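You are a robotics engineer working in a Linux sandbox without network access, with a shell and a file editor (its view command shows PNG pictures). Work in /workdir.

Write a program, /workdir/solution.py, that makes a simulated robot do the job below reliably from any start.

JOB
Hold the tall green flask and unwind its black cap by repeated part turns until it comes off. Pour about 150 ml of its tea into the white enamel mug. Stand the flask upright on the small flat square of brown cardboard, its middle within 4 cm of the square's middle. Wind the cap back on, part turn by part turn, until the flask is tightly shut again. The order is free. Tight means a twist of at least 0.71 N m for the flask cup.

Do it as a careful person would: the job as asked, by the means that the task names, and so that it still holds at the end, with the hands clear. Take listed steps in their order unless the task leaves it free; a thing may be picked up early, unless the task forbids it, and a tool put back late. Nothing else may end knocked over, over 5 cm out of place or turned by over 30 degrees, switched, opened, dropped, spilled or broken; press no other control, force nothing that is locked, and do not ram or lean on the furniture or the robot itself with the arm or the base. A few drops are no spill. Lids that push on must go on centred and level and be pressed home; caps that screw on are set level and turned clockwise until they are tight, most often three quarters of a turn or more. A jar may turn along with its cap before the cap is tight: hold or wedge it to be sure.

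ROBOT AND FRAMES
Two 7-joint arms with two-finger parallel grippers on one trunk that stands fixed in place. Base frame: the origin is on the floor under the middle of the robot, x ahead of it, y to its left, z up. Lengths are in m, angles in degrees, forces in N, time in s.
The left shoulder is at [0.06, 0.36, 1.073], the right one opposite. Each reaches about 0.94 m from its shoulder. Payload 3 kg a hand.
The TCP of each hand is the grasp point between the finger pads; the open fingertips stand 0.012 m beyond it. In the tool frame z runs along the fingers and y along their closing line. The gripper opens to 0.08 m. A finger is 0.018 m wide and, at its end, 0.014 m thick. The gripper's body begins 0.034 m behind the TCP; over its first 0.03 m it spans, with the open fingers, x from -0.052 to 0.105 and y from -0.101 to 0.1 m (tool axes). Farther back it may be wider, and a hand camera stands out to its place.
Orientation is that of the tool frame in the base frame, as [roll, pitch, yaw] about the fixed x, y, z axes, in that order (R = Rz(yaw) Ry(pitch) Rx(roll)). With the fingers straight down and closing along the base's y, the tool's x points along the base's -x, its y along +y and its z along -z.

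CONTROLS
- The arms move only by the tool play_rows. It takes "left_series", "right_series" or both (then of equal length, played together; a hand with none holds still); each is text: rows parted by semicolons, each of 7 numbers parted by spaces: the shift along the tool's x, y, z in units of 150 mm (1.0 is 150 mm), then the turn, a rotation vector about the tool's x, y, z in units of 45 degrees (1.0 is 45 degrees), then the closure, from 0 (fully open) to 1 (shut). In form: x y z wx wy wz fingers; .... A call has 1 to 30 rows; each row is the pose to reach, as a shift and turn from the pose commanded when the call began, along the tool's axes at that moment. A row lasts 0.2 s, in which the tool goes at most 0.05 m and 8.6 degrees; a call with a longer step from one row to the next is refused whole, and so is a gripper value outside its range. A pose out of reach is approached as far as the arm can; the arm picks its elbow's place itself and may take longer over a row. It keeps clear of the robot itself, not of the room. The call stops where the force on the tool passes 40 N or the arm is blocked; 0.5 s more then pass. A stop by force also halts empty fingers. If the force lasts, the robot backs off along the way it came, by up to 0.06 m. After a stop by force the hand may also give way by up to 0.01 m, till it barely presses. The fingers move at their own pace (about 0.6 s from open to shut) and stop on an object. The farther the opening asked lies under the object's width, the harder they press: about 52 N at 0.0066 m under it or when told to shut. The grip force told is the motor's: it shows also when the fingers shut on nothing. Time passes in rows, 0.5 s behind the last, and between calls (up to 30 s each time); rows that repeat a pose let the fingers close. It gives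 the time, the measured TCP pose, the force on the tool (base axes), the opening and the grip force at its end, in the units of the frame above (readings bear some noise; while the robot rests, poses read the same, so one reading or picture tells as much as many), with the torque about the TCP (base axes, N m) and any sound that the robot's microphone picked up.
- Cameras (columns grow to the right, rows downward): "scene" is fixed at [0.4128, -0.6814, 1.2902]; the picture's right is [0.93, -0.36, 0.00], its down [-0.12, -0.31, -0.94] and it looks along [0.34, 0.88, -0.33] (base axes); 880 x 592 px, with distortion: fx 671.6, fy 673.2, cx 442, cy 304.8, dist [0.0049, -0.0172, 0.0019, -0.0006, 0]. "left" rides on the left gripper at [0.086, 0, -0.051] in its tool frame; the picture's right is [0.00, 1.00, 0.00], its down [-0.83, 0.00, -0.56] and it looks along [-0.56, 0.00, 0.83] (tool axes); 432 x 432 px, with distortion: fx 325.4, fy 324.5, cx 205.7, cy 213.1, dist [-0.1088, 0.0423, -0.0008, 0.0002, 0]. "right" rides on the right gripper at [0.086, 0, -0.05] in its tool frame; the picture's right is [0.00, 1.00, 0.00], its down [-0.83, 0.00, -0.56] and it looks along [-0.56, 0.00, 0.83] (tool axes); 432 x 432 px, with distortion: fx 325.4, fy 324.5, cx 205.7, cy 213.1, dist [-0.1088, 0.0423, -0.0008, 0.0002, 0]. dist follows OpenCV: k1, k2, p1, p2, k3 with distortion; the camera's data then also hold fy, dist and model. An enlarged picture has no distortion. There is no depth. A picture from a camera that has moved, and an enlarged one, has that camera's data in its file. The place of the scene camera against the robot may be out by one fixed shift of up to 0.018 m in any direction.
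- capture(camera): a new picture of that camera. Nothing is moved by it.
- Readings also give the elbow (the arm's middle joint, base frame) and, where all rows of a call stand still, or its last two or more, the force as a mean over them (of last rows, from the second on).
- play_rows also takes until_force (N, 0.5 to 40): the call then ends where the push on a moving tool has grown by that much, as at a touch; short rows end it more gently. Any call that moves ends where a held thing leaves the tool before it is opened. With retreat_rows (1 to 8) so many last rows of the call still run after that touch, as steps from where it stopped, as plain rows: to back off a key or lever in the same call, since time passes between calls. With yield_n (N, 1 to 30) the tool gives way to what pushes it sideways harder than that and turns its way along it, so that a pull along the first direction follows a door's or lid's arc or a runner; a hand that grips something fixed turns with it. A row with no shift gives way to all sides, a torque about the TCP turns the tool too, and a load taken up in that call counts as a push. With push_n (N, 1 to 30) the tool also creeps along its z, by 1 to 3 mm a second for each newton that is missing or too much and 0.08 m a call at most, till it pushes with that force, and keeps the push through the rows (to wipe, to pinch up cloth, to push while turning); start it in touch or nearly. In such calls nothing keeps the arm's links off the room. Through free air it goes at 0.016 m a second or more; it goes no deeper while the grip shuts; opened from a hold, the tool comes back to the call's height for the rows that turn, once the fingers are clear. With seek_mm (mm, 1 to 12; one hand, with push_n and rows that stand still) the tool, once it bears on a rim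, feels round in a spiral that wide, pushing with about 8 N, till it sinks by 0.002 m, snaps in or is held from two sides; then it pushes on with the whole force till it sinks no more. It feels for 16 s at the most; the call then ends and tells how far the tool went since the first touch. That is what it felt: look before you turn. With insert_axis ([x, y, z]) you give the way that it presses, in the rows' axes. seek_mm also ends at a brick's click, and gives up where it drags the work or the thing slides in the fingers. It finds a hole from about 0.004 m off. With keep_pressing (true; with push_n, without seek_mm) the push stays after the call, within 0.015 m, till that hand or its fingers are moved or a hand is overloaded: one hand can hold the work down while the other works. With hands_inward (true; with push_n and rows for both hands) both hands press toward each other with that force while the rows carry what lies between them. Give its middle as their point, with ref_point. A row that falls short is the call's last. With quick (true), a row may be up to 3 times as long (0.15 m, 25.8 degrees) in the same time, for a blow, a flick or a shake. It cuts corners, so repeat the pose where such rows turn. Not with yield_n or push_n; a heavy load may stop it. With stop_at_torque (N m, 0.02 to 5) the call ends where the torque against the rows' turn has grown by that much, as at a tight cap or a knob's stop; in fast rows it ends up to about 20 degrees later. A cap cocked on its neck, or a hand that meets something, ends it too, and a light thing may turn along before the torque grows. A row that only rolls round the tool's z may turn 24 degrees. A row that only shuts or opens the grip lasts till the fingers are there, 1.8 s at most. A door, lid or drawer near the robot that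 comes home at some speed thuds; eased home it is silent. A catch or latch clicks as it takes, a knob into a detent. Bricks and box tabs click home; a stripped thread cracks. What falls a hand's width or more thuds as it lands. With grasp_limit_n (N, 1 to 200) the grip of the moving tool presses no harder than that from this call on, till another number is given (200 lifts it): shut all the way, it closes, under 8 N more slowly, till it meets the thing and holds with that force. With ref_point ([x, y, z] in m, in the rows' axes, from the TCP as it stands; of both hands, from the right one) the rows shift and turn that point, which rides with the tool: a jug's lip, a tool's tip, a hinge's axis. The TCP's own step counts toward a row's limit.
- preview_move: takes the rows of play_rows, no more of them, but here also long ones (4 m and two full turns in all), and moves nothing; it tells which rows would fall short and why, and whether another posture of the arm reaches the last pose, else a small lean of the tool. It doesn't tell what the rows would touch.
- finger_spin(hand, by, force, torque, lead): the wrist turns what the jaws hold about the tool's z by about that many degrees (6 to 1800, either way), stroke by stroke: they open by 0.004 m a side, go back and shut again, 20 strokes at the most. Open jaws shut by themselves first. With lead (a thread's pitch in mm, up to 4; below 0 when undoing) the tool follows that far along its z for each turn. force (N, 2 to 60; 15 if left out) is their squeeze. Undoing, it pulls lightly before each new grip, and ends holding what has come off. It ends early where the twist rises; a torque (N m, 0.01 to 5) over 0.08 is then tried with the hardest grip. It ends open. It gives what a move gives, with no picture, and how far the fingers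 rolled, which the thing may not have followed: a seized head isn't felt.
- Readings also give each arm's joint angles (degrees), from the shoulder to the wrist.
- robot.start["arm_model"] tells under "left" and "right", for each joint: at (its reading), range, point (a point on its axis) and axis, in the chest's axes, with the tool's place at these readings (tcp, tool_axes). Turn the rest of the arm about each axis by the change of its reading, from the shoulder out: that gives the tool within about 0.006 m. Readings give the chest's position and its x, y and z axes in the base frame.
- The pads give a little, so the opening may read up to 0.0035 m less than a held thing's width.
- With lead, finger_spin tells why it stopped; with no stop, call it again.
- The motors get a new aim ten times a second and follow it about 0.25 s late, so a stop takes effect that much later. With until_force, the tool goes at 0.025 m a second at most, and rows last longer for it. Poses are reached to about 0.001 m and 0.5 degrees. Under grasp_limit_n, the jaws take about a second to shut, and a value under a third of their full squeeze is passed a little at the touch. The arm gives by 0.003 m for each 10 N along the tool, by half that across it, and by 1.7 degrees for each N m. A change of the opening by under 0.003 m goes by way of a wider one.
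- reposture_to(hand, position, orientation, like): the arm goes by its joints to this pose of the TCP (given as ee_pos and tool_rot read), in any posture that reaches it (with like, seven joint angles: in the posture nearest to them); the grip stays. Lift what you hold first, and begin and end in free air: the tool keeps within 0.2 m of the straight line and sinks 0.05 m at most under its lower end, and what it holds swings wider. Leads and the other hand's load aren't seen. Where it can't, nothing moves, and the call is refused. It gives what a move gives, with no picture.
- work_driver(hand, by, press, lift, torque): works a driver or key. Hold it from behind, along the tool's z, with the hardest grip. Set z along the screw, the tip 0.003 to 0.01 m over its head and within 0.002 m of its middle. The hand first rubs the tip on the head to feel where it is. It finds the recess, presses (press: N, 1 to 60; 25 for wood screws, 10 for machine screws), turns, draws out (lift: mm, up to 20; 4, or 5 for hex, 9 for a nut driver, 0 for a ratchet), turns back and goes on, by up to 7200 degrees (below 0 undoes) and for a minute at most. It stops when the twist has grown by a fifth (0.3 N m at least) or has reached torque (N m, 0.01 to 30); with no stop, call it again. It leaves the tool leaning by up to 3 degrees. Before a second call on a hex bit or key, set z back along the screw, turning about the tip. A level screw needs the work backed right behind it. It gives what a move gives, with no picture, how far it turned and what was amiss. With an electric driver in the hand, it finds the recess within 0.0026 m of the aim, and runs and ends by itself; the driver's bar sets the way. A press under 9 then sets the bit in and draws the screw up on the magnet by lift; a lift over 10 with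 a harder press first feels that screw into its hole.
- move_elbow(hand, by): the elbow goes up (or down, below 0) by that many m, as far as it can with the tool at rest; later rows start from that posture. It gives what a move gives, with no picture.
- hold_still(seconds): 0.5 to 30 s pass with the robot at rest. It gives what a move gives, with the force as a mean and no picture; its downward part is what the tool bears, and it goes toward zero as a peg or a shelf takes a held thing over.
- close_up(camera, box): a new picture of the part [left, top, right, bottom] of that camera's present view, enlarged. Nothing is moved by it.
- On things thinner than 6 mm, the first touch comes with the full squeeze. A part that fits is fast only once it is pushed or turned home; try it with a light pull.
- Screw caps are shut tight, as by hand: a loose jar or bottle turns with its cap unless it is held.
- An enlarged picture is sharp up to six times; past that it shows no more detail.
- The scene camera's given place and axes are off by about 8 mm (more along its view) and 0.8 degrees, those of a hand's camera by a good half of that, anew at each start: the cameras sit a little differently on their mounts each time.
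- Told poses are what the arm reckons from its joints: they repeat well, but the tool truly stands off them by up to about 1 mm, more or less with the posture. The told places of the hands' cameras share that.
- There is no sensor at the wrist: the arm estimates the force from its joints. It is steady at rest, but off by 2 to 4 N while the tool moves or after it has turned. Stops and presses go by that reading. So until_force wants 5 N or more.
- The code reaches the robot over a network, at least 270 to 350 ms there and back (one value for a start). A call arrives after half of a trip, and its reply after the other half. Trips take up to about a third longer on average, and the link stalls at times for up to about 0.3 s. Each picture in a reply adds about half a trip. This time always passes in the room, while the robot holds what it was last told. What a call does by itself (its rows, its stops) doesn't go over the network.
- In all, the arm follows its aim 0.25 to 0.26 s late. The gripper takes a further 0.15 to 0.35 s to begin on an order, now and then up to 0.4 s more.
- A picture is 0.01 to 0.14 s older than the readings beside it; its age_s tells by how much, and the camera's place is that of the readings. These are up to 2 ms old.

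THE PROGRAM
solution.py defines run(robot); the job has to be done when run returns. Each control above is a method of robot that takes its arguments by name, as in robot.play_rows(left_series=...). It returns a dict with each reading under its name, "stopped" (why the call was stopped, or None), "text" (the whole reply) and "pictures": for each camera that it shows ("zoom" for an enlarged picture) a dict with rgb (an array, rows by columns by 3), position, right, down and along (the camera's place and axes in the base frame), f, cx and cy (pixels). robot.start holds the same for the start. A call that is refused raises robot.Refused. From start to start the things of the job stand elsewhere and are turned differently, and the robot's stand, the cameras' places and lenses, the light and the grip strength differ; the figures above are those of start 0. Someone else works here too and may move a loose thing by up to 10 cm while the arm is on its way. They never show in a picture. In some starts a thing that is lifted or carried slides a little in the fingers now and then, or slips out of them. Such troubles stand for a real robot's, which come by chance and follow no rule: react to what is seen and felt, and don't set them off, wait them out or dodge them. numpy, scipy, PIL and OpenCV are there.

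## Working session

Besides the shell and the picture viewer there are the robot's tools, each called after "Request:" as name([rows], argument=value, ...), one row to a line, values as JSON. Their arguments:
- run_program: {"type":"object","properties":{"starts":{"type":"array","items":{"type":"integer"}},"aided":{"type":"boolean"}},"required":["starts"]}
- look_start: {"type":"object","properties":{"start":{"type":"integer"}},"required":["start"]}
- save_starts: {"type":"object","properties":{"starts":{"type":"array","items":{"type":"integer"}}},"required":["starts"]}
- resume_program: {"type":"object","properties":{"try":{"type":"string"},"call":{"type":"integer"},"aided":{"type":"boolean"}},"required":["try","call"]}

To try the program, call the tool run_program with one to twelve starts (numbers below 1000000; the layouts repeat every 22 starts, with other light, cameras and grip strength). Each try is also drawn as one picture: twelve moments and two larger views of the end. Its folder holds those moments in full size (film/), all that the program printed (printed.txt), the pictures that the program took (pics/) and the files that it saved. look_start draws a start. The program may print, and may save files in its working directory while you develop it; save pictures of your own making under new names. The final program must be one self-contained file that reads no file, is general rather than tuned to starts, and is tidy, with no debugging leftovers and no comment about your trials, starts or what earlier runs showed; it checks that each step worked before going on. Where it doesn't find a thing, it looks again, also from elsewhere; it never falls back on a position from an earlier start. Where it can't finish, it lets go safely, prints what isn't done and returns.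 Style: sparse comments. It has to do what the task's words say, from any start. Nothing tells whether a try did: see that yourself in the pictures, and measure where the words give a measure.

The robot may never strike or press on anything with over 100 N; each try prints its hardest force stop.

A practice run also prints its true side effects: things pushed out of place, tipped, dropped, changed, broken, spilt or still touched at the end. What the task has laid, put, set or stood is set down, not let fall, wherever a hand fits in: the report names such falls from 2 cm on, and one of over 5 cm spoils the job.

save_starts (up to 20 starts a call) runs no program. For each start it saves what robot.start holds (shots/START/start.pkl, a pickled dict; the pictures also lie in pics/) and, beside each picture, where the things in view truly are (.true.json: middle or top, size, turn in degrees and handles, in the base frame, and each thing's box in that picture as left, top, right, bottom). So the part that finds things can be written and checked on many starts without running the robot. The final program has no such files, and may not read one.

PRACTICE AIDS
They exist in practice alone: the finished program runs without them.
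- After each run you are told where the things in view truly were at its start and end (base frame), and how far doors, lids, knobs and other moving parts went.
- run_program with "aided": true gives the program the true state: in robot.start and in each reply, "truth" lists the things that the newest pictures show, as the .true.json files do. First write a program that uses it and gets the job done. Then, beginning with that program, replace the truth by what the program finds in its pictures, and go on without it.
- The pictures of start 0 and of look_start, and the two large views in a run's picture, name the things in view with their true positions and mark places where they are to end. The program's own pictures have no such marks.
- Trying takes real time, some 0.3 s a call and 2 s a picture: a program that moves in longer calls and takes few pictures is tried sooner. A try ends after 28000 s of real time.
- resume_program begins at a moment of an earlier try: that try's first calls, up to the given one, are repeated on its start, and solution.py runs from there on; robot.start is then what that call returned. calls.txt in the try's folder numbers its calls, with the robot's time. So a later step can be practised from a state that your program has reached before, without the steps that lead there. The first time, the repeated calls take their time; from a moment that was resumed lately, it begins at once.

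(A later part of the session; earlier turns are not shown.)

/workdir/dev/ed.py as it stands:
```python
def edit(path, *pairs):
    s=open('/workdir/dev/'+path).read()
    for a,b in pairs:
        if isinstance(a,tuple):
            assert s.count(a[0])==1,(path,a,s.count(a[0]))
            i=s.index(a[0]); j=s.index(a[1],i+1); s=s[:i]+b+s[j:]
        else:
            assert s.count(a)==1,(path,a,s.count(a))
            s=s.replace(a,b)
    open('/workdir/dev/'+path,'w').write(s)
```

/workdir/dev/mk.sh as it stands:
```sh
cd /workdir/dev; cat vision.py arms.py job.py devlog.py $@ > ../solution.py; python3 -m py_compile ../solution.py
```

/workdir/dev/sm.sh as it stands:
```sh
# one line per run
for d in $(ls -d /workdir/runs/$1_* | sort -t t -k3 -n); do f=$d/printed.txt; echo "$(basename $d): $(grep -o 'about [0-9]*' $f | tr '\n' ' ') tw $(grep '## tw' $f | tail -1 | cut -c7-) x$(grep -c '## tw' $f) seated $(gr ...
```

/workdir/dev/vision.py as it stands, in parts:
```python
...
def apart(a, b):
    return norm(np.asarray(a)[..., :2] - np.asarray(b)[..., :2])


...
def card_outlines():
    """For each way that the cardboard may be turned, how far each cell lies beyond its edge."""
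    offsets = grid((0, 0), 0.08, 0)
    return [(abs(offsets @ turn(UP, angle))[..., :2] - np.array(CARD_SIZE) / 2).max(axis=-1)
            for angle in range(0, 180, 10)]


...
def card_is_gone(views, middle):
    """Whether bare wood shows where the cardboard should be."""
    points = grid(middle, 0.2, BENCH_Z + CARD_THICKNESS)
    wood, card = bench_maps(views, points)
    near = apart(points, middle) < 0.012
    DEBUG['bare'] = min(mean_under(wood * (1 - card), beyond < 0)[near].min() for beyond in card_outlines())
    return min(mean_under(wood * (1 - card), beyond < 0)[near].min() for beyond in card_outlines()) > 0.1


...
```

Request:
run_program(starts=[4003,4011,4012,4013,4014,4015,4016,4017,4018,4019,4020,4021], aided=true)

```text
start 4003: the program ran to its end; ended at 211 s after 140 calls; force stops 0; side effects: none; picture: runs/042_start4003/film.png
truly, at the start (base frame, m): vacuum flask middle [0.742, -0.028, 0.926], turned 179.0 degrees; enamel mug middle [0.813, -0.185, 0.841], turned 0.0 degrees; cardboard scrap middle [0.646, -0.115, 0.802], turned -9.0 degrees; flask cup middle [0.742, -0.028, 1.032], turned 179.0 degrees; open plastic bag middle [0.777, 0.117, 0.824]; kitchen scale tare button middle [0.674, 0.275, 0.819], slid to -0.0 (shut 0.0, open 0.002); grey tongue panel middle [0.7, -0.385, 0.801], its own corners [[0.772, -0.404, 0.801], [0.767, -0.352, 0.801], [0.638, -0.358, 0.801], [0.645, -0.425, 0.801]], 100% lying open; grey tongue panel middle [0.699, -0.29, 0.801], its own corners [[0.77, -0.316, 0.801], [0.77, -0.264, 0.801], [0.641, -0.256, 0.801], [0.641, -0.324, 0.801]], 100% lying open; grey tongue panel middle [0.7, -0.48, 0.801], its own corners [[0.774, -0.491, 0.801], [0.763, -0.44, 0.801],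 [0.635, -0.46, 0.801], [0.649, -0.525, 0.801]], 100% lying open
truly, at the end (base frame, m): vacuum flask middle [0.641, -0.122, 0.93], turned -176.0 degrees; enamel mug middle [0.813, -0.185, 0.841], turned 0.0 degrees; cardboard scrap middle [0.655, -0.123, 0.802], turned -8.0 degrees; flask cup middle [0.641, -0.122, 1.036], turned -129.0 degrees; grey tongue panel middle [0.699, -0.29, 0.801], its own corners [[0.77, -0.316, 0.801], [0.77, -0.264, 0.801], [0.641, -0.256, 0.801], [0.641, -0.324, 0.801]], 100% lying open; grey tongue panel middle [0.7, -0.385, 0.801], its own corners [[0.772, -0.404, 0.801], [0.767, -0.352, 0.801], [0.638, -0.358, 0.801], [0.645, -0.425, 0.801]], 100% lying open; grey tongue panel middle [0.7, -0.48, 0.801], its own corners [[0.774, -0.491, 0.801], [0.763, -0.44, 0.801], [0.635, -0.46, 0.801], [0.649, -0.525, 0.801]], 100% lying open; lot card middle [0.86, -0.25, 0.8], turned -90.0 degrees; kitchen scale tare button middle [0.674, 0.275, 0.819], slid to -0.0 (shut 0.0, open 0.002); open plastic bag middle [0.777, 0.117, 0.824]; right top drawer middle [0.785, -0.43, 0.664], slid to 0.0 (shut 0.0, open 0.33); kitchen scale middle [0.76, 0.33, 0.809], turned -90.0 degrees; rubber stamp middle [0.98, -0.295, 0.839], turned -90.0 degrees
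truly, parts that move: kitchen scale tare button slides from 0 (shut) to 2 (open) mm: -0 at the start, -0 to -0 on the way, -0 at the end; middle top drawer slides from 0 (shut) to 330 (open) mm: 0 at the start, 0 to 0 on the way, 0 at the end; right top drawer slides from 0 (shut) to 330 (open) mm: 0 at the start, 0 to 0 on the way, 0 at the end

start 4011: the program ran to its end; ended at 206 s after 130 calls; force stops 0; side effects: none; picture: runs/042_start4011/film.png
truly, at the start (base frame, m): vacuum flask middle [0.735, -0.023, 0.926], turned 74.0 degrees; enamel mug middle [0.763, -0.135, 0.841], turned 0.0 degrees; cardboard scrap middle [0.612, -0.034, 0.802], turned 88.0 degrees; flask cup middle [0.735, -0.023, 1.032], turned 73.0 degrees; kitchen scale tare button middle [0.624, 0.325, 0.819], slid to -0.0 (shut 0.0, open 0.002); open plastic bag middle [0.727, 0.167, 0.824]
truly, at the end (base frame, m): vacuum flask middle [0.613, -0.036, 0.93], turned 82.0 degrees; enamel mug middle [0.763, -0.135, 0.841], turned 0.0 degrees; cardboard scrap middle [0.614, -0.037, 0.802], turned 88.0 degrees; flask cup middle [0.613, -0.036, 1.036], turned 124.0 degrees; grey tongue panel middle [0.649, -0.24, 0.801], its own corners [[0.72, -0.266, 0.801], [0.72, -0.214, 0.801], [0.591, -0.206, 0.801], [0.591, -0.274, 0.801]], 100% lying open; grey tongue panel middle [0.65, -0.335, 0.801], its own corners [[0.722, -0.354, 0.801], [0.717, -0.302, 0.801], [0.588, -0.308, 0.801], [0.595, -0.375, 0.801]], 100% lying open; lot card middle [0.81, -0.2, 0.8], turned -90.0 degrees; grey tongue panel middle [0.65, -0.43, 0.801], its own corners [[0.724, -0.441, 0.801], [0.713, -0.39, 0.801], [0.585, -0.41, 0.801], [0.599, -0.475, 0.801]], 100% lying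 open; kitchen scale tare button middle [0.624, 0.325, 0.819], slid to -0.0 (shut 0.0, open 0.002); open plastic bag middle [0.727, 0.167, 0.824]; right top drawer middle [0.735, -0.38, 0.664], slid to 0.0 (shut 0.0, open 0.33); middle top drawer middle [0.734, 0.04, 0.664], slid to 0.0 (shut 0.0, open 0.33)
truly, parts that move: kitchen scale tare button slides from 0 (shut) to 2 (open) mm: -0 at the start, -0 to -0 on the way, -0 at the end; middle top drawer slides from 0 (shut) to 330 (open) mm: 0 at the start, 0 to 0 on the way, 0 at the end; right top drawer slides from 0 (shut) to 330 (open) mm: 0 at the start, 0 to 0 on the way, 0 at the end

start 4012: the program ran to its end; ended at 200 s after 135 calls; force stops 0; side effects: none; picture: runs/042_start4012/film.png
truly, at the start (base frame, m): vacuum flask middle [0.774, -0.071, 0.926], turned -76.0 degrees; enamel mug middle [0.763, -0.185, 0.841], turned 0.0 degrees; cardboard scrap middle [0.608, -0.143, 0.802], turned 23.0 degrees; flask cup middle [0.774, -0.071, 1.032], turned -76.0 degrees; kitchen scale tare button middle [0.624, 0.275, 0.819], slid to -0.0 (shut 0.0, open 0.002); open plastic bag middle [0.727, 0.117, 0.824]; kitchen scale middle [0.71, 0.33, 0.809], turned -90.0 degrees
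truly, at the end (base frame, m): vacuum flask middle [0.606, -0.142, 0.93], turned -72.0 degrees; enamel mug middle [0.763, -0.185, 0.841], turned 0.0 degrees; cardboard scrap middle [0.612, -0.144, 0.802], turned 24.0 degrees; flask cup middle [0.606, -0.142, 1.036], turned -27.0 degrees; grey tongue panel middle [0.649, -0.29, 0.801], its own corners [[0.72, -0.316, 0.801], [0.72, -0.264, 0.801], [0.591, -0.256, 0.801], [0.591, -0.324, 0.801]], 100% lying open; grey tongue panel middle [0.65, -0.385, 0.801], its own corners [[0.722, -0.404, 0.801], [0.717, -0.352, 0.801], [0.588, -0.358, 0.801], [0.595, -0.425, 0.801]], 100% lying open; lot card middle [0.81, -0.25, 0.8], turned -90.0 degrees; kitchen scale tare button middle [0.624, 0.275, 0.819], slid to -0.0 (shut 0.0, open 0.002); open plastic bag middle [0.727, 0.117, 0.824]; right top drawer middle [0.735, -0.43, 0.664], slid to 0.0 (shut 0.0, open 0.33)
truly, parts that move: kitchen scale tare button slides from 0 (shut) to 2 (open) mm: -0 at the start, -0 to -0 on the way, -0 at the end; middle top drawer slides from 0 (shut) to 330 (open) mm: 0 at the start, 0 to 0 on the way, 0 at the end; right top drawer slides from 0 (shut) to 330 (open) mm: 0 at the start, 0 to 0 on the way, 0 at the end

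start 4013: the program ran to its end; ended at 215 s after 131 calls; force stops 0; side effects: none; picture: runs/042_start4013/film.png
truly, at the start (base frame, m): vacuum flask middle [0.623, -0.123, 0.926], turned 151.0 degrees; enamel mug middle [0.763, -0.135, 0.841], turned 0.0 degrees; cardboard scrap middle [0.649, 0.0, 0.802], turned 103.0 degrees; flask cup middle [0.623, -0.123, 1.032], turned 151.0 degrees; grey tongue panel middle [0.649, -0.24, 0.801], its own corners [[0.72, -0.266, 0.801], [0.72, -0.214, 0.801], [0.591, -0.206, 0.801], [0.591, -0.274, 0.801]], 100% lying open; grey tongue panel middle [0.65, -0.335, 0.801], its own corners [[0.722, -0.354, 0.801], [0.717, -0.302, 0.801], [0.588, -0.308, 0.801], [0.595, -0.375, 0.801]], 100% lying open
truly, at the end (base frame, m): vacuum flask middle [0.642, -0.007, 0.93], turned 176.0 degrees; enamel mug middle [0.763, -0.135, 0.841], turned 0.0 degrees; cardboard scrap middle [0.652, -0.001, 0.802], turned 103.0 degrees; flask cup middle [0.642, -0.007, 1.036], turned -138.0 degrees; grey tongue panel middle [0.649, -0.24, 0.801], its own corners [[0.72, -0.266, 0.801], [0.72, -0.214, 0.801], [0.591, -0.206, 0.801], [0.591, -0.274, 0.801]], 100% lying open; grey tongue panel middle [0.65, -0.335, 0.801], its own corners [[0.722, -0.354, 0.801], [0.717, -0.302, 0.801], [0.588, -0.308, 0.801], [0.595, -0.375, 0.801]], 100% lying open; lot card middle [0.81, -0.2, 0.8], turned -90.0 degrees; grey tongue panel middle [0.65, -0.43, 0.801], its own corners [[0.724, -0.441, 0.801], [0.713, -0.39, 0.801], [0.585, -0.41, 0.801], [0.599, -0.475, 0.801]], 100% lying open; kitchen scale tare button middle [0.624, 0.325, 0.819], slid to -0.0 (shut 0.0, open 0.002); open plastic bag middle [0.727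, 0.167, 0.824]; rubber stamp middle [0.93, -0.245, 0.839], turned -90.0 degrees; middle top drawer middle [0.734, 0.04, 0.664], slid to 0.0 (shut 0.0, open 0.33); kitchen scale middle [0.71, 0.38, 0.809], turned -90.0 degrees; right top drawer middle [0.735, -0.38, 0.664], slid to 0.0 (shut 0.0, open 0.33); ink pad middle [0.91, -0.36, 0.808], turned 0.0 degrees
truly, parts that move: middle top drawer slides from 0 (shut) to 330 (open) mm: 0 at the start, 0 to 0 on the way, 0 at the end; kitchen scale tare button slides from 0 (shut) to 2 (open) mm: -0 at the start, -0 to -0 on the way, -0 at the end; right top drawer slides from 0 (shut) to 330 (open) mm: 0 at the start, 0 to 0 on the way, 0 at the end

start 4014: the program ran to its end; ended at 206 s after 130 calls; force stops 0; side effects: none; picture: runs/042_start4014/film.png
truly, at the start (base frame, m): vacuum flask middle [0.779, -0.022, 0.926], turned -38.0 degrees; enamel mug middle [0.813, -0.135, 0.841], turned 0.0 degrees; cardboard scrap middle [0.654, -0.049, 0.802], turned -16.0 degrees; flask cup middle [0.779, -0.022, 1.032], turned -38.0 degrees; kitchen scale tare button middle [0.674, 0.325, 0.819], slid to -0.0 (shut 0.0, open 0.002); open plastic bag middle [0.777, 0.167, 0.824]
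truly, at the end (base frame, m): vacuum flask middle [0.661, -0.051, 0.93], turned -40.0 degrees; enamel mug middle [0.813, -0.135, 0.841], turned 0.0 degrees; cardboard scrap middle [0.655, -0.047, 0.802], turned -16.0 degrees; flask cup middle [0.661, -0.051, 1.036], turned 5.0 degrees; grey tongue panel middle [0.699, -0.24, 0.801], its own corners [[0.77, -0.266, 0.801], [0.77, -0.214, 0.801], [0.641, -0.206, 0.801], [0.641, -0.274, 0.801]], 100% lying open; grey tongue panel middle [0.7, -0.335, 0.801], its own corners [[0.772, -0.354, 0.801], [0.767, -0.302, 0.801], [0.638, -0.308, 0.801], [0.645, -0.375, 0.801]], 100% lying open; grey tongue panel middle [0.7, -0.43, 0.801], its own corners [[0.774, -0.441, 0.801], [0.763, -0.39, 0.801], [0.635, -0.41, 0.801], [0.649, -0.475, 0.801]], 100% lying open; lot card middle [0.86, -0.2, 0.8], turned -90.0 degrees; kitchen scale tare button middle [0.674, 0.325, 0.819], slid to -0.0 (shut 0.0, open 0.002); open plastic bag middle [0.777, 0.167, 0.824]; right top drawer middle [0.785, -0.38, 0.664], slid to 0.0 (shut 0.0, open 0.33); rubber stamp middle [0.98, -0.245, 0.839], turned -90.0 degrees; middle top drawer middle [0.784, 0.04, 0.664], slid to 0.0 (shut 0.0, open 0.33)
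truly, parts that move: kitchen scale tare button slides from 0 (shut) to 2 (open) mm: -0 at the start, -0 to -0 on the way, -0 at the end; middle top drawer slides from 0 (shut) to 330 (open) mm: 0 at the start, 0 to 0 on the way, 0 at the end; right top drawer slides from 0 (shut) to 330 (open) mm: 0 at the start, 0 to 0 on the way, 0 at the end

start 4015: the program ran to its end; ended at 244 s after 145 calls; force stops 0; side effects: none; picture: runs/042_start4015/film.png
truly, at the start (base frame, m): vacuum flask middle [0.557, -0.5, 0.926], turned 99.0 degrees; enamel mug middle [0.48, -0.599, 0.841], turned -45.0 degrees; cardboard scrap middle [0.448, -0.393, 0.802], turned 156.0 degrees; flask cup middle [0.557, -0.5, 1.032], turned 99.0 degrees
truly, at the end (base frame, m): vacuum flask middle [0.445, -0.397, 0.93], turned 134.0 degrees; enamel mug middle [0.48, -0.599, 0.841], turned -45.0 degrees; cardboard scrap middle [0.449, -0.396, 0.802], turned 155.0 degrees; flask cup middle [0.445, -0.397, 1.036], turned 178.0 degrees; grey tongue panel middle [0.325, -0.593, 0.801], its own corners [[0.357, -0.662, 0.801], [0.393, -0.625, 0.801], [0.307, -0.528, 0.801], [0.26, -0.576, 0.801]], 100% lying open; grey tongue panel middle [0.258, -0.661, 0.801], its own corners [[0.296, -0.725, 0.801], [0.329, -0.685, 0.801], [0.233, -0.598, 0.801], [0.191, -0.65, 0.801]], 100% lying open; lot card middle [0.467, -0.679, 0.8], turned -135.0 degrees; grey tongue panel middle [0.191, -0.728, 0.801], its own corners [[0.236, -0.788, 0.801], [0.264, -0.745, 0.801], [0.16, -0.668, 0.801], [0.123, -0.724, 0.801]], 100% lying open; open plastic bag middle [0.667, -0.36, 0.824]; middle top drawer middle [0.583, -0.455, 0.664], slid to 0.0 (shut 0.0, open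 0.33); ink pad middle [0.424, -0.863, 0.808], turned -45.0 degrees; right top drawer middle [0.287, -0.753, 0.664], slid to 0.0 (shut 0.0, open 0.33)
truly, parts that move: middle top drawer slides from 0 (shut) to 330 (open) mm: 0 at the start, 0 to 0 on the way, 0 at the end; kitchen scale tare button slides from 0 (shut) to 2 (open) mm: -0 at the start, -0 to -0 on the way, -0 at the end; right top drawer slides from 0 (shut) to 330 (open) mm: 0 at the start, 0 to 0 on the way, 0 at the end

start 4016: the program ran to its end; ended at 216 s after 131 calls; force stops 0; side effects: none; picture: runs/042_start4016/film.png
truly, at the start (base frame, m): vacuum flask middle [0.729, -0.058, 0.926], turned -15.0 degrees; enamel mug middle [0.763, -0.185, 0.841], turned 0.0 degrees; cardboard scrap middle [0.591, -0.118, 0.802], turned -116.0 degrees; flask cup middle [0.729, -0.058, 1.032], turned -15.0 degrees; kitchen scale tare button middle [0.624, 0.275, 0.819], slid to -0.0 (shut 0.0, open 0.002)
truly, at the end (base frame, m): vacuum flask middle [0.592, -0.117, 0.93], turned -17.0 degrees; enamel mug middle [0.763, -0.185, 0.841], turned 0.0 degrees; cardboard scrap middle [0.591, -0.119, 0.802], turned -116.0 degrees; flask cup middle [0.592, -0.117, 1.036], turned 28.0 degrees; grey tongue panel middle [0.649, -0.29, 0.801], its own corners [[0.72, -0.316, 0.801], [0.72, -0.264, 0.801], [0.591, -0.256, 0.801], [0.591, -0.324, 0.801]], 100% lying open; grey tongue panel middle [0.65, -0.385, 0.801], its own corners [[0.722, -0.404, 0.801], [0.717, -0.352, 0.801], [0.588, -0.358, 0.801], [0.595, -0.425, 0.801]], 100% lying open; grey tongue panel middle [0.65, -0.48, 0.801], its own corners [[0.724, -0.491, 0.801], [0.713, -0.44, 0.801], [0.585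, -0.46, 0.801], [0.599, -0.525, 0.801]], 100% lying open; lot card middle [0.81, -0.25, 0.8], turned -90.0 degrees; kitchen scale tare button middle [0.624, 0.275, 0.819], slid to -0.0 (shut 0.0, open 0.002); open plastic bag middle [0.727, 0.117, 0.824]; right top drawer middle [0.735, -0.43, 0.664], slid to 0.0 (shut 0.0, open 0.33)
truly, parts that move: kitchen scale tare button slides from 0 (shut) to 2 (open) mm: -0 at the start, -0 to -0 on the way, -0 at the end; middle top drawer slides from 0 (shut) to 330 (open) mm: 0 at the start, 0 to 0 on the way, 0 at the end; right top drawer slides from 0 (shut) to 330 (open) mm: 0 at the start, 0 to 0 on the way, 0 at the end

start 4017: the program ran to its end; ended at 226 s after 141 calls; force stops 0; side effects: none; picture: runs/042_start4017/film.png
truly, at the start (base frame, m): vacuum flask middle [0.812, 0.014, 0.926], turned 161.0 degrees; enamel mug middle [0.813, -0.135, 0.841], turned 0.0 degrees; cardboard scrap middle [0.652, -0.106, 0.802], turned -2.0 degrees; flask cup middle [0.812, 0.014, 1.032], turned 161.0 degrees; grey tongue panel middle [0.699, -0.24, 0.801], its own corners [[0.77, -0.266, 0.801], [0.77, -0.214, 0.801], [0.641, -0.206, 0.801], [0.641, -0.274, 0.801]], 100% lying open; grey tongue panel middle [0.7, -0.335, 0.801], its own corners [[0.772, -0.354, 0.801], [0.767, -0.302, 0.801], [0.638, -0.308, 0.801], [0.645, -0.375, 0.801]], 100% lying open
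truly, at the end (base frame, m): vacuum flask middle [0.651, -0.108, 0.93], turned 161.0 degrees; enamel mug middle [0.813, -0.135, 0.841], turned 0.0 degrees; cardboard scrap middle [0.657, -0.107, 0.802], turned -2.0 degrees; flask cup middle [0.651, -0.108, 1.036], turned -150.0 degrees; grey tongue panel middle [0.699, -0.24, 0.801], its own corners [[0.77, -0.266, 0.801], [0.77, -0.214, 0.801], [0.641, -0.206, 0.801], [0.641, -0.274, 0.801]], 100% lying open; grey tongue panel middle [0.7, -0.335, 0.801], its own corners [[0.772, -0.354, 0.801], [0.767, -0.302, 0.801], [0.638, -0.308, 0.801], [0.645, -0.375, 0.801]], 100% lying open; grey tongue panel middle [0.7, -0.43, 0.801], its own corners [[0.774, -0.441, 0.801], [0.763, -0.39, 0.801], [0.635, -0.41, 0.801], [0.649, -0.475, 0.801]], 100% lying open; lot card middle [0.86, -0.2, 0.8], turned -90.0 degrees; kitchen scale tare button middle [0.674, 0.325, 0.819], slid to -0.0 (shut 0.0, open 0.002); open plastic bag middle [0.777, 0.167, 0.824]; right top drawer middle [0.785, -0.38, 0.664], slid to 0.0 (shut 0.0, open 0.33); rubber stamp middle [0.98, -0.245, 0.839], turned -90.0 degrees
truly, parts that move: middle top drawer slides from 0 (shut) to 330 (open) mm: 0 at the start, 0 to 0 on the way, 0 at the end; right top drawer slides from 0 (shut) to 330 (open) mm: 0 at the start, 0 to 0 on the way, 0 at the end; kitchen scale tare button slides from 0 (shut) to 2 (open) mm: -0 at the start, -0 to -0 on the way, -0 at the end

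start 4018: the program ran to its end; ended at 216 s after 141 calls; force stops 0; side effects: none; picture: runs/042_start4018/film.png
truly, at the start (base frame, m): vacuum flask middle [0.777, -0.134, 0.926], turned 77.0 degrees; enamel mug middle [0.763, -0.235, 0.841], turned 0.0 degrees; cardboard scrap middle [0.628, -0.139, 0.802], turned -139.0 degrees; flask cup middle [0.777, -0.134, 1.032], turned 76.0 degrees; grey tongue panel middle [0.649, -0.34, 0.801], its own corners [[0.72, -0.366, 0.801], [0.72, -0.314, 0.801], [0.591, -0.306, 0.801], [0.591, -0.374, 0.801]], 100% lying open; grey tongue panel middle [0.65, -0.435, 0.801], its own corners [[0.722, -0.454, 0.801], [0.717, -0.402, 0.801], [0.588, -0.408, 0.801], [0.595, -0.475, 0.801]], 100% lying open
truly, at the end (base frame, m): vacuum flask middle [0.654, -0.128, 0.93], turned 82.0 degrees; enamel mug middle [0.763, -0.235, 0.841], turned 0.0 degrees; cardboard scrap middle [0.631, -0.14, 0.802], turned -140.0 degrees; flask cup middle [0.654, -0.128, 1.036], turned 126.0 degrees; grey tongue panel middle [0.649, -0.34, 0.801], its own corners [[0.72, -0.366, 0.801], [0.72, -0.314, 0.801], [0.591, -0.306, 0.801], [0.591, -0.374, 0.801]], 100% lying open; grey tongue panel middle [0.65, -0.435, 0.801], its own corners [[0.722, -0.454, 0.801], [0.717, -0.402, 0.801], [0.588, -0.408, 0.801], [0.595, -0.475, 0.801]], 100% lying open; lot card middle [0.81, -0.3, 0.8], turned -90.0 degrees; grey tongue panel middle [0.65, -0.53, 0.801], its own corners [[0.724, -0.541, 0.801], [0.713, -0.49, 0.801], [0.585, -0.51, 0.801], [0.599, -0.575, 0.801]], 100% lying open; kitchen scale tare button middle [0.624, 0.225, 0.819], slid to -0.0 (shut 0.0, open 0.002); open plastic bag middle [0.727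, 0.067, 0.824]; rubber stamp middle [0.93, -0.345, 0.839], turned -90.0 degrees; kitchen scale middle [0.71, 0.28, 0.809], turned -90.0 degrees; middle top drawer middle [0.734, -0.06, 0.664], slid to 0.0 (shut 0.0, open 0.33); ink pad middle [0.91, -0.46, 0.808], turned 0.0 degrees
truly, parts that move: middle top drawer slides from 0 (shut) to 330 (open) mm: 0 at the start, 0 to 0 on the way, 0 at the end; right top drawer slides from 0 (shut) to 330 (open) mm: 0 at the start, 0 to 0 on the way, 0 at the end; kitchen scale tare button slides from 0 (shut) to 2 (open) mm: -0 at the start, -0 to -0 on the way, -0 at the end

start 4019: the program ran to its end; ended at 211 s after 132 calls; force stops 0; side effects: none; picture: runs/042_start4019/film.png
truly, at the start (base frame, m): vacuum flask middle [0.765, -0.033, 0.926], turned 17.0 degrees; enamel mug middle [0.763, -0.185, 0.841], turned 0.0 degrees; cardboard scrap middle [0.645, -0.177, 0.802], turned 85.0 degrees; flask cup middle [0.765, -0.033, 1.032], turned 17.0 degrees; open plastic bag middle [0.727, 0.117, 0.824]; kitchen scale tare button middle [0.624, 0.275, 0.819], slid to -0.0 (shut 0.0, open 0.002)
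truly, at the end (base frame, m): vacuum flask middle [0.643, -0.177, 0.93], turned 11.0 degrees; enamel mug middle [0.763, -0.185, 0.841], turned 0.0 degrees; cardboard scrap middle [0.648, -0.178, 0.802], turned 85.0 degrees; flask cup middle [0.643, -0.177, 1.036], turned 58.0 degrees; grey tongue panel middle [0.649, -0.29, 0.801], its own corners [[0.72, -0.316, 0.801], [0.72, -0.264, 0.801], [0.591, -0.256, 0.801], [0.591, -0.324, 0.801]], 100% lying open; grey tongue panel middle [0.65, -0.385, 0.801], its own corners [[0.722, -0.404, 0.801], [0.717, -0.352, 0.801], [0.588, -0.358, 0.801], [0.595, -0.425, 0.801]], 100% lying open; lot card middle [0.81, -0.25, 0.8], turned -90.0 degrees; open plastic bag middle [0.727, 0.117, 0.824]; kitchen scale tare button middle [0.624, 0.275, 0.819], slid to -0.0 (shut 0.0, open 0.002); rubber stamp middle [0.93, -0.295, 0.839], turned -90.0 degrees; ink pad middle [0.91, -0.41, 0.808], turned 0.0 degrees; kitchen scale middle [0.71, 0.33, 0.809], turned -90.0 degrees
truly, parts that move: kitchen scale tare button slides from 0 (shut) to 2 (open) mm: -0 at the start, -0 to -0 on the way, -0 at the end; middle top drawer slides from 0 (shut) to 330 (open) mm: 0 at the start, 0 to 0 on the way, 0 at the end; right top drawer slides from 0 (shut) to 330 (open) mm: 0 at the start, 0 to 0 on the way, 0 at the end

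start 4020: the program ran to its end; ended at 208 s after 134 calls; force stops 0; side effects: none; picture: runs/042_start4020/film.png
truly, at the start (base frame, m): vacuum flask middle [0.881, -0.02, 0.926], turned -69.0 degrees; enamel mug middle [0.813, -0.135, 0.841], turned 0.0 degrees; cardboard scrap middle [0.711, -0.002, 0.802], turned 74.0 degrees; kitchen scale tare button middle [0.674, 0.325, 0.819], slid to -0.0 (shut 0.0, open 0.002); flask cup middle [0.881, -0.02, 1.032], turned -70.0 degrees
truly, at the end (base frame, m): vacuum flask middle [0.715, -0.013, 0.93], turned -73.0 degrees; enamel mug middle [0.813, -0.135, 0.841], turned 0.0 degrees; cardboard scrap middle [0.716, 0.0, 0.802], turned 73.0 degrees; flask cup middle [0.715, -0.013, 1.036], turned -28.0 degrees; grey tongue panel middle [0.699, -0.24, 0.801], its own corners [[0.77, -0.266, 0.801], [0.77, -0.214, 0.801], [0.641, -0.206, 0.801], [0.641, -0.274, 0.801]], 100% lying open; grey tongue panel middle [0.7, -0.335, 0.801], its own corners [[0.772, -0.354, 0.801], [0.767, -0.302, 0.801], [0.638, -0.308, 0.801], [0.645, -0.375, 0.801]], 100% lying open; lot card middle [0.86, -0.2, 0.8], turned -90.0 degrees; grey tongue panel middle [0.7, -0.43, 0.801], its own corners [[0.774, -0.441, 0.801], [0.763, -0.39, 0.801], [0.635, -0.41, 0.801], [0.649, -0.475, 0.801]], 100% lying open; kitchen scale tare button middle [0.674, 0.325, 0.819], slid to -0.0 (shut 0.0, open 0.002); open plastic bag middle [0.777, 0.167, 0.824]; rubber stamp middle [0.98, -0.245, 0.839], turned -90.0 degrees; middle top drawer middle [0.784, 0.04, 0.664], slid to 0.0 (shut 0.0, open 0.33); kitchen scale middle [0.76, 0.38, 0.809], turned -90.0 degrees; right top drawer middle [0.785, -0.38, 0.664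], slid to 0.0 (shut 0.0, open 0.33); ink pad middle [0.96, -0.36, 0.808], turned 0.0 degrees
truly, parts that move: kitchen scale tare button slides from 0 (shut) to 2 (open) mm: -0 at the start, -0 to -0 on the way, -0 at the end; middle top drawer slides from 0 (shut) to 330 (open) mm: 0 at the start, 0 to 0 on the way, 0 at the end; right top drawer slides from 0 (shut) to 330 (open) mm: 0 at the start, 0 to 0 on the way, 0 at the end

start 4021: the program ran to its end; ended at 230 s after 151 calls; force stops 0; side effects: none; picture: runs/042_start4021/film.png
truly, at the start (base frame, m): vacuum flask middle [0.661, -0.12, 0.926], turned 168.0 degrees; enamel mug middle [0.813, -0.135, 0.841], turned 0.0 degrees; cardboard scrap middle [0.87, 0.007, 0.802], turned 171.0 degrees; flask cup middle [0.661, -0.12, 1.032], turned 168.0 degrees; grey tongue panel middle [0.7, -0.335, 0.801], its own corners [[0.772, -0.354, 0.801], [0.767, -0.302, 0.801], [0.638, -0.308, 0.801], [0.645, -0.375, 0.801]], 100% lying open; grey tongue panel middle [0.699, -0.24, 0.801], its own corners [[0.77, -0.266, 0.801], [0.77, -0.214, 0.801], [0.641, -0.206, 0.801], [0.641, -0.274, 0.801]], 100% lying open; grey tongue panel middle [0.7, -0.43, 0.801], its own corners [[0.774, -0.441, 0.801], [0.763, -0.39, 0.801], [0.635, -0.41, 0.801], [0.649, -0.475, 0.801]], 100% lying open; open plastic bag middle [0.777, 0.167, 0.824]
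truly, at the end (base frame, m): vacuum flask middle [0.863, 0.003, 0.93], turned 156.0 degrees; enamel mug middle [0.813, -0.135, 0.841], turned 0.0 degrees; cardboard scrap middle [0.87, 0.008, 0.802], turned 171.0 degrees; flask cup middle [0.863, 0.003, 1.036], turned -154.0 degrees; lot card middle [0.86, -0.2, 0.8], turned -90.0 degrees; grey tongue panel middle [0.699, -0.24, 0.801], its own corners [[0.77, -0.266, 0.801], [0.77, -0.214, 0.801], [0.641, -0.206, 0.801], [0.641, -0.274, 0.801]], 100% lying open; rubber stamp middle [0.98, -0.245, 0.839], turned -90.0 degrees; grey tongue panel middle [0.7, -0.335, 0.801], its own corners [[0.772, -0.354, 0.801], [0.767, -0.302, 0.801], [0.638, -0.308, 0.801], [0.645, -0.375, 0.801]], 100% lying open; open plastic bag middle [0.777, 0.167, 0.824]; kitchen scale tare button middle [0.674, 0.325, 0.819], slid to -0.0 (shut 0.0, open 0.002); kitchen scale middle [0.76, 0.38, 0.809], turned -90.0 degrees; clipboard middle [1.07, -0.04, 0.809], turned 0.0 degrees; ink pad middle [0.96, -0.36, 0.808], turned 0.0 degrees; grey tongue panel middle [0.7, -0.43, 0.801], its own corners [[0.774, -0.441, 0.801], [0.763, -0.39, 0.801], [0.635, -0.41, 0.801], [0.649, -0.475, 0.801]], 100% lying open; green tray middle [1.04, 0.39, 0.835], turned 0.0 degrees
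truly, parts that move: right top drawer slides from 0 (shut) to 330 (open) mm: 0 at the start, 0 to 0 on the way, 0 at the end; middle top drawer slides from 0 (shut) to 330 (open) mm: 0 at the start, 0 to 0 on the way, 0 at the end; kitchen scale tare button slides from 0 (shut) to 2 (open) mm: -0 at the start, -0 to -0 on the way, -0 at the end
```

```bash
cd /workdir; sh dev/sm.sh 042; grep -h "## end" runs/042_*/printed.txt | sed 's/array//g' | cut -c1-150; grep "STEP" runs/042_start4018/printed.txt; tail -32 runs/042_start4018/printed.txt | cut -c1-170
```

```text
042_start4003: about 147  tw 1.23 x5 seated -0.0006  1 ## SETBACK uncap the flask slid in the fingers|
042_start4011: about 154  tw 1.23 x5 seated 0.0491 -0.0008  
042_start4012: about 147  tw 1.16 x6 seated -0.0014  
042_start4013: about 154  tw 1.21 x3 seated 0.0503 0.0001  
042_start4014: about 154  tw 1.2 x11 seated -0.0008  
042_start4015: about 154  tw 1.16 x7 seated 0.0745 0.0502 0.0214  
042_start4016: about 157  tw 1.17 x10 seated 0.0486 -0.0005  
042_start4017: about 154  tw 1.16 x4 seated -0.002  
042_start4018: about 147  tw 1.22 x9 seated -0.0005  
042_start4019: about 150  tw 1.16 x6 seated -0.001  
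042_start4020: about 152  tw 1.22 x12 seated -0.0017  
042_start4021: about 150  tw 1.19 x10 seated -0.0014  1 ## SETBACK pour the flask slid in the fingers|
## end (([ 0.6427, -0.1185,  0.8   ]), ([-0.,  0.,  1.])) None 0.284 0.0164
## end (([ 0.6136, -0.0283,  0.8   ]), ([0., 0., 1.])) None 0.3279 0.0403
## end (([ 0.6081, -0.1393,  0.8   ]), ([-0.,  0.,  1.])) None 0.2058 0.031
## end (([ 0.645 , -0.0023,  0.8   ]), ([0., 0., 1.])) None 0.1748 0.0212
## end (([ 0.6635, -0.0481,  0.8   ]), ([0., 0., 1.])) None 0.1907 0.014
## end (([ 0.4477, -0.3902,  0.8   ]), ([-0.,  0.,  1.])) None 0.16 0.0509
## end (([ 0.594 , -0.1148,  0.8   ]), ([-0.,  0.,  1.])) None 0.2951 0.0174
## end (([ 0.6525, -0.1048,  0.8   ]), ([-0.,  0.,  1.])) None 0.1459 0.0442
## end (([ 0.6572, -0.1245,  0.8   ]), ([-0.,  0.,  1.])) None 0.3936 0.023
## end (([ 0.6453, -0.1737,  0.8   ]), ([-0.,  0.,  1.])) None 0.2453 0.0165
## end (([ 0.7173, -0.0098,  0.8   ]), ([0., 0., 1.])) None 0.1974 0.0058
## end (([0.8645, 0.0049, 0.8   ]), ([-0.,  0.,  1.])) None 0.2575 0.0294
## STEP survey None None None
## STEP uncap [ 0.77 -0.13  0.8 ] [ 0.744 -0.236  0.879] [ 0.626 -0.142  0.804]
## STEP pour [ 0.7781 -0.1335  0.8   ] [ 0.744 -0.236  0.879] [ 0.654 -0.13   0.804]
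## STEP seat_cap [ 0.7781 -0.1335  0.8   ] [ 0.7488 -0.2321  0.8789] [ 0.654 -0.13   0.804]
## STEP tighten [ 0.6578 -0.1648  0.8   ] [ 0.7488 -0.2321  0.8789] [ 0.654 -0.13   0.804]
## STEP stand [ 0.6578 -0.1648  0.8   ] [ 0.7488 -0.2321  0.8789] [ 0.654 -0.13   0.804]
130 play_ro  L t201.1 [0.6417,-0.1197,1.044] [176.7,1.7,76.5] F[-2.0,-0.3,-2.3] T[-0.01,-0.15,0.04] gap 0.0799 0 q[30,39,15,67,-10,71,-59] | R F[-1.7,1.6,-4.1] T[0.17,0.1
      TRUE vacuum flask [0.647, -0.124, 0.932] 81.0 3 inhand [-16.2  -0.3   5.3]
      TRUE flask cup [0.642, -0.12, 1.037] 125.0 3 
131 play_ro  L t202.5 [0.6353,-0.1155,1.1261] [176.7,1.7,76.5] F[-1.7,1.3,-3.2] T[-0.16,-0.09,-0.02] gap 0.0799 0 q[30,38,15,58,-9,82,-60] | R F[-1.8,1.4,-3.8] T[0.13,0.1
      TRUE vacuum flask [0.648, -0.124, 0.932] 81.0 3 inhand [-16.1   0.3   5.9]
## STEP stand [ 0.6578 -0.1648  0.8   ] [ 0.7488 -0.2321  0.8789] [ 0.654 -0.13   0.804]
132 play_ro  L t205.4 [0.5536,0.1354,1.1561] [141.0,-10.7,14.0] F[-3.1,1.2,-1.8] T[-0.32,-0.35,0.24] gap 0.0799 0 q[14,-16,5,133,46,41,-180] | R F[-1.2,1.4,-3.4] T[0.29,0
      TRUE vacuum flask [0.647, -0.124, 0.932] 81.0 3 inhand [-16.2  -0.5   5.5]
      TRUE flask cup [0.642, -0.121, 1.037] 125.0 3 
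133 capture {'camera': 'left'}
      TRUE flask cup [0.642, -0.12, 1.037] 125.0 3 
## refresh [ 0.7488 -0.2301  0.879 ] [0.63] None 0.2037
134 capture {'camera': 'right'}
## held [50.4  0.8  4.3] 0.76 0.23
135 play_ro  R t207.7 [0.6498,-0.1345,0.9498] [152.9,-89.6,83.4] F[-2.1,1.0,-5.7] T[0.04,0.07,-0.51] gap 0.0717 56 q[11,23,-2,129,129,72,22]
      TRUE vacuum flask [0.653, -0.13, 0.934] 82.0 0 inhand [-15.8   0.1   5.6]
      TRUE flask cup [0.653, -0.13, 1.039] 126.0 0 
136 play_ro {'until_force': 8} R t209.5 [0.6508,-0.1336,0.9467] [-63.1,-90.0,-60.7] F[0.9,-0.4,-2.6] T[-0.19,0.13,0.34] gap 0.0717 56 q[11,24,-2,128,130,72,22]
      STOPPED stopped in row 5 (right hand): the force on the tool changed by as much as was asked; the commanded pose now lies on the row's line, as far along as the too
      TEXT stopped in row 5 (right hand): the force on the tool changed by as much as was asked; the commanded pose now lies on the row's line, as far along as the tool g
      TRUE vacuum flask [0.654, -0.129, 0.931] 82.0 0 inhand [-15.7   0.1   5.6]
      TRUE flask cup [0.654, -0.129, 1.036] 126.0 0 
137 play_ro  R t210.7 [0.6506,-0.1345,0.9468] [102.6,-90.0,133.7] F[0.7,-0.4,0.9] T[-0.03,0.18,0.24] gap 0.0799 0 q[11,24,-2,129,130,72,22]
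      TRUE vacuum flask [0.654, -0.128, 0.93] 82.0 0 
      TRUE cardboard scrap [0.631, -0.14, 0.802] -140.0 0 
      TRUE flask cup [0.654, -0.128, 1.036] 126.0 0 
138 play_ro  R t213.2 [0.6023,-0.2041,0.9462] [3.9,-89.7,-127.8] F[3.3,0.8,-1.0] T[0.13,0.01,0.43] gap 0.0799 0 q[6,18,-6,139,123,79,20]
139 play_ro  R t214.6 [0.5688,-0.2536,0.9857] [-6.0,-89.7,-117.9] F[2.0,1.2,-0.7] T[0.16,-0.03,0.15] gap 0.0799 0 q[2,8,-10,146,115,80,24]
140 capture {'camera': 'right'}
141 capture {'camera': 'left'}
## end (array([ 0.6572, -0.1245,  0.8   ]), array([-0.,  0.,  1.])) None 0.3936 0.023
                                                                                                                                                                          
```

```bash
cd /workdir; grep -n "def refresh" -A10 dev/job.py; awk '/STEP seat_cap/,/tw 0/' runs/042_start4015/printed.txt | grep -v "TRUE vacuum\|TEXT\|TRUE card\|capture" | sed 's/ q\[.*//' | cut -c1-190 | head -60; grep "flask cup.*inhand" runs/042_start4015/printed.txt | sed 's/.*\] \(.*inhand\)/\1/' | uniq | tr '\n' ';' | cut -c1-1500
```

```text
59:    def refresh(self, view):
60-        """Take note if this view shows the mug or the cardboard at a new place."""
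61-        rim, card = spot_mug([view], self.rim, 0.13), spot_card([view], self.card, 0.22, 0.6)
62-        note('refresh', rim, DEBUG['mug'], card, DEBUG['card'])
63-        if rim is not None and apart(rim, self.rim) > 0.012:
64-            self.rim = rim
65-        if card is not None and apart(card, self.card) > 0.015:
66-            self.card = card
67-
68-    def watch(self, target, side):
69-        """Point the left camera down at the target, past the cap, from about this side."""
## STEP seat_cap [ 0.5573 -0.4996  0.8   ] [ 0.4698 -0.5891  0.8809] [ 0.444 -0.394  0.804]
## held [44.9 -0.9  5.8] 0.81 0.31
93 play_ro  R t127.2 [0.4029,-0.4764,0.9655] [-139.8,-89.9,4.1] F[0.6,0.9,-4.0] T[-0.04,0.18,-0.11] gap 0.0717 46
      TRUE flask cup [0.483, -0.363, 1.138] 54.0 39 inhand [ 3.7 -0.9 23.9]
## held [45.2 -0.7  5.8] 0.75 0.28
95 play_ro  R t129.4 [0.4159,-0.4508,0.966] [-144.6,-89.8,13.1] F[1.7,-1.4,-4.3] T[-0.09,0.13,0.07] gap 0.0717 47
      TRUE flask cup [0.482, -0.364, 1.139] 54.0 39 inhand [ 3.3  0.7 24.2]
      TRUE flask cup [0.483, -0.363, 1.138] 54.0 39 inhand [ 3.9 -1.  24.3]
## held [44.6 -0.4  6.2] 0.79 0.28
97 play_ro  R t131.6 [0.4284,-0.4256,0.966] [35.3,-89.9,-162.6] F[0.5,0.2,-4.9] T[0.01,-0.05,-0.19] gap 0.0717 47
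      TRUE flask cup [0.482, -0.364, 1.138] 54.0 39 inhand [ 3.   0.1 24.8]
      TRUE flask cup [0.483, -0.363, 1.138] 54.0 39 inhand [ 3.8 -1.  24.1]
## held [44.7 -0.8  5.6] 0.89 0.31
99 play_ro  R t133.9 [0.4407,-0.3977,0.9664] [-143.2,-90.0,20.3] F[2.2,1.0,-6.2] T[0.2,0.05,0.07] gap 0.0717 47
      TRUE flask cup [0.482, -0.364, 1.138] 54.0 39 inhand [ 3.1  0.2 24.8]
      TRUE flask cup [0.483, -0.363, 1.138] 54.0 39 inhand [ 3.8 -0.8 24.1]
## held [45.1 -0.5  5.9] 0.85 0.31
101 play_ro {'until_force': 8} R t137.5 [0.4416,-0.3988,0.951] [-84.1,-89.8,-38.8] F[-1.6,-0.5,-2.8] T[-0.18,-0.2,-0.1] gap 0.0717 46
      STOPPED stopped in row 10 (right hand): the force on the tool changed by as much as was asked; the commanded pose now lies on the row's line, as far along as the tool got
      TRUE flask cup [0.483, -0.364, 1.138] 54.0 39 inhand [ 3.8 -0.1 24.9]
## rest 0.0009
## lean 12
102 play_ro  R t138.8 [0.4267,-0.3708,0.9554] [118.8,-77.7,118.1] F[-2.1,-1.3,-4.6] T[-0.18,-0.1,-0.16] gap 0.0717 46
## held [45.3 -0.8  5.6] 0.87 0.32
104 play_ro  L t143.6 [0.4617,-0.26,1.1176] [176.0,11.2,96.7] F[0.4,0.0,-0.1] T[-0.04,0.08,0.22] gap 0.0711 44
      TRUE flask cup [0.464, -0.262, 1.091] 175.0 20 inhand [ 3.   0.2 26.6]
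105 play_ro  L t145.4 [0.4126,-0.3342,1.1272] [175.9,11.2,96.6] F[-1.3,2.9,0.6] T[-0.02,-0.06,0.13] gap 0.0711 44
      TRUE flask cup [0.415, -0.336, 1.1] 175.0 20 inhand [ 3.3  0.2 27.2]
106 play_ro  L t146.5 [0.4115,-0.3353,1.1267] [175.9,11.2,97.1] F[0.7,2.0,1.1] T[0.02,0.27,0.05] gap 0.0711 43
      TRUE flask cup [0.414, -0.337, 1.1] 176.0 20 inhand [ 3.2  0.4 26.7]
107 play_ro {'until_force': 8} L t148.2 [0.4122,-0.3365,1.1207] [175.9,11.1,97.1] F[-0.9,-1.5,2.4] T[0.21,-0.1,-0.03] gap 0.0711 43
      STOPPED stopped in row 5 (left hand): the force on the tool changed by as much as was asked; the commanded pose now lies on the row's line, as far along as the tool got
      TRUE flask cup [0.414, -0.339, 1.094] 176.0 20 inhand [ 2.5 -0.4 26.8]
## seated 0.0745
108 play_ro {'push_n': 6,'seek_mm': 6,'insert_axis': [-0.0048386161543035365,0.008537564605617989,0.9999518477328379]} L t158.5 [0.4138,-0.3388,1.0967] [174.9,11.5,97.9] F[0.7,-2.7,-1.4] T[0
      STOPPED stopped in row 5 (left hand): it sank and bears again, or is held from two sides; the commanded pose is now the measured one
      TRUE flask cup [0.417, -0.341, 1.07] 177.0 21 inhand [ 2.8  0.5 26.8]
109 play_ro {'until_force': 8} L t160.1 [0.4142,-0.3389,1.0965] [175.1,11.6,97.6] F[2.1,-1.4,-1.0] T[0.19,0.07,-0.01] gap 0.0711 44
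      STOPPED stopped in row 4 (left hand): the force on the tool changed by as much as was asked; the commanded pose now lies on the row's line, as far along as the tool got
      TRUE flask cup [0.417, -0.341, 1.069] 176.0 21 inhand [ 3.1  0.1 27.5]
## seated 0.0502
110 play_ro {'push_n': 6,'seek_mm': 10,'insert_axis': [-0.0048386161543035365,0.008537564605617989,0.9999518477328379]} L t177.6 [0.4161,-0.3407,1.0898] [175.0,10.0,93.3] F[3.6,-0.6,4.1] T[0
      TRUE flask cup [0.419, -0.342, 1.063] 172.0 19 inhand [ 3.2  0.5 26.8]
111 play_ro {'until_force': 8} L t180.1 [0.4188,-0.3452,1.0688] [175.2,11.1,95.3] F[2.8,1.0,0.9] T[-0.23,-0.11,-0.1] gap 0.0711 44
      STOPPED stopped in row 9 (left hand): the force on the tool changed by as much as was asked; the commanded pose now lies on the row's line, as far along as the tool got
      TRUE flask cup [0.421, -0.346, 1.042] 174.0 17 inhand [ 4.2 -0.1 26.6]
## seated 0.0214
112 play_ro  L t181.6 [0.4173,-0.3445,1.0678] [175.8,10.9,95.5] F[-0.2,1.3,0.4] T[0.07,-0.05,-0.03] gap 0.0799 0
      TRUE flask cup [0.423, -0.349, 1.041] 174.0 13 
## STEP tighten [ 0.5573 -0.4996  0.8   ] [ 0.4698 -0.5891  0.8809] [ 0.444 -0.394  0.804]
113 play_ro  L t182.8 [0.421,-0.35,1.0445] [175.7,11.8,96.3] F[-0.7,1.2,2.7] T[-0.14,0.09,0.12] gap 0.0799 0
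114 play_ro {'grasp_limit_n': 200} L t184.8 [0.4222,-0.3496,1.0449] [175.6,11.8,96.3] F[-0.9,-0.2,0.2] T[-0.12,-0.3,-0.03] gap 0.0714 47
115 play_ro {'push_n': 5,'stop_at_torque': 0.4,'grasp_limit_n': 18} L t186.8 [0.4217,-0.3506,1.0438] [167.1,-2.1,16.8] F[-1.7,0.7,3.4] T[-0.2,-0.12,-0.02] gap 0.0717 20
      TRUE flask cup [0.424, -0.351, 1.04] 93.0 12 inhand [1.9 0.2 4. ]
116 play_ro {'grasp_limit_n': 200} L t190.8 [0.4224,-0.35,1.0432] [175.7,11.9,96.5] F[1.9,0.5,2.8] T[-0.22,-0.08,-0.07] gap 0.0721 47
      TRUE flask cup [0.422, -0.349, 1.04] 93.0 13 inhand [ 1.7 -0.5  2.9]
117 play_ro {'push_n': 5,'stop_at_torque': 0.4,'grasp_limit_n': 18} L t192.8 [0.4218,-0.3506,1.042] [167.2,-2.1,16.9] F[-2.4,2.4,3.7] T[-0.33,-0.42,0.02] gap 0.0724 21
      TRUE flask cup [0.424, -0.351, 1.039] 13.0 12 inhand [1.9 0.3 3.2]
118 play_ro {'grasp_limit_n': 200} L t196.8 [0.4219,-0.3497,1.0434] [175.8,11.9,96.3] F[-0.9,1.0,2.3] T[-0.01,-0.13,0.15] gap 0.0728 47
      TRUE flask cup [0.422, -0.349, 1.039] 14.0 13 inhand [ 1.6 -0.1  4.2]
-144.0 12 inhand [1.3 0.7 5.7];-145.0 12 inhand [1.4 0.4 5.7];-63.0 12 inhand [2.4 0.5 5.9];-63.0 13 inhand [ 2.7 -0.1  6.2];17.0 13 inhand [ 1.7 -0.1  6. ];17.0 13 inhand [2.3 0.2 6.1];96.0 12 inhand [2.  0.1 7. ];96.0 12 inhand [2.1 0.2 6.5];178.0 12 inhand [1.5 0.3 6.2];178.0 12 inhand [ 1.5 -0.2  6.2];178.0 21 inhand [ 3.3  0.9 20.6];178.0 21 inhand [ 3.9  1.5 19.6];54.0 39 inhand [ 3.  -0.6 24. ];54.0 39 inhand [ 3.8 -1.5 24.7];54.0 39 inhand [ 3.6  0.2 24.5];54.0 39 inhand [ 3.4 -0.7 24. ];54.0 39 inhand [ 3.6  0.1 24.6];54.0 39 inhand [ 3.4 -0.5 24.1];54.0 39 inhand [ 3.8  0.  24.6];54.0 39 inhand [ 3.7 -0.8 24.1];54.0 39 inhand [ 4.  -0.1 24.8];54.0 39 inhand [ 3.7 -0.8 24.1];54.0 39 inhand [ 4.  -0.1 24.8];54.0 39 inhand [ 3.7 -0.8 24.1];54.0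 39 inhand [ 4.  -0.1 24.8];54.0 39 inhand [ 3.7 -0.8 24.1];54.0 39 inhand [ 4.  -0.1 24.8];54.0 39 inhand [ 3.6 -0.8 24.1];54.0 39 inhand [ 3.9 -0.1 24.6];54.0 39 inhand [ 3.7 -0.9 24.1];54.0 39 inhand [ 3.9 -0.  24.6];54.0 39 inhand [ 3.5 -0.7 24. ];54.0 39 inhand [ 4.  -0.1 24.8];54.0 39 inhand [ 3.7 -0.9 23.9];54.0 39 inhand [ 3.3  0.7 24.2];54.0 39 inhand [ 3.9 -1.  24.3];54.0 39 inhand [ 3.   0.1 24.8];54.0 39 inhand [ 3.8 -1.  24.1];54.0 39 inhand [ 3.1  0.2 24.8];54.0 39 inhand [ 3.8 -0.8 24.1];54.0 39 inhand [ 3.8 -0.1 24.9];175.0 20 inhand [ 3.   0.2 26.6];175.0 20 inhand [ 3.3  0.2 27.2];176.0 20 inhand [ 3.2  0.4 26.7];176.0 20 inhand [ 2.5 -0.4 26.8];177.0 21 inhand [ 2.8  0.5 26.8];176.0 21 inhand [ 3.1  0.1 27.5];1
```

```bash
cd /workdir/dev && python3 - <<'E'
from ed import edit
edit('job.py',('''        if card is not None and apart(card, self.card) > 0.015:
''','''        if card is not None and card_is_gone([view], self.card):
'''))
edit('vision.py',('for beyond in card_outlines()) > 0.1\n','for beyond in card_outlines()) > 0.12\n'))
E
sh mk.sh
```

```text
(no output)
```

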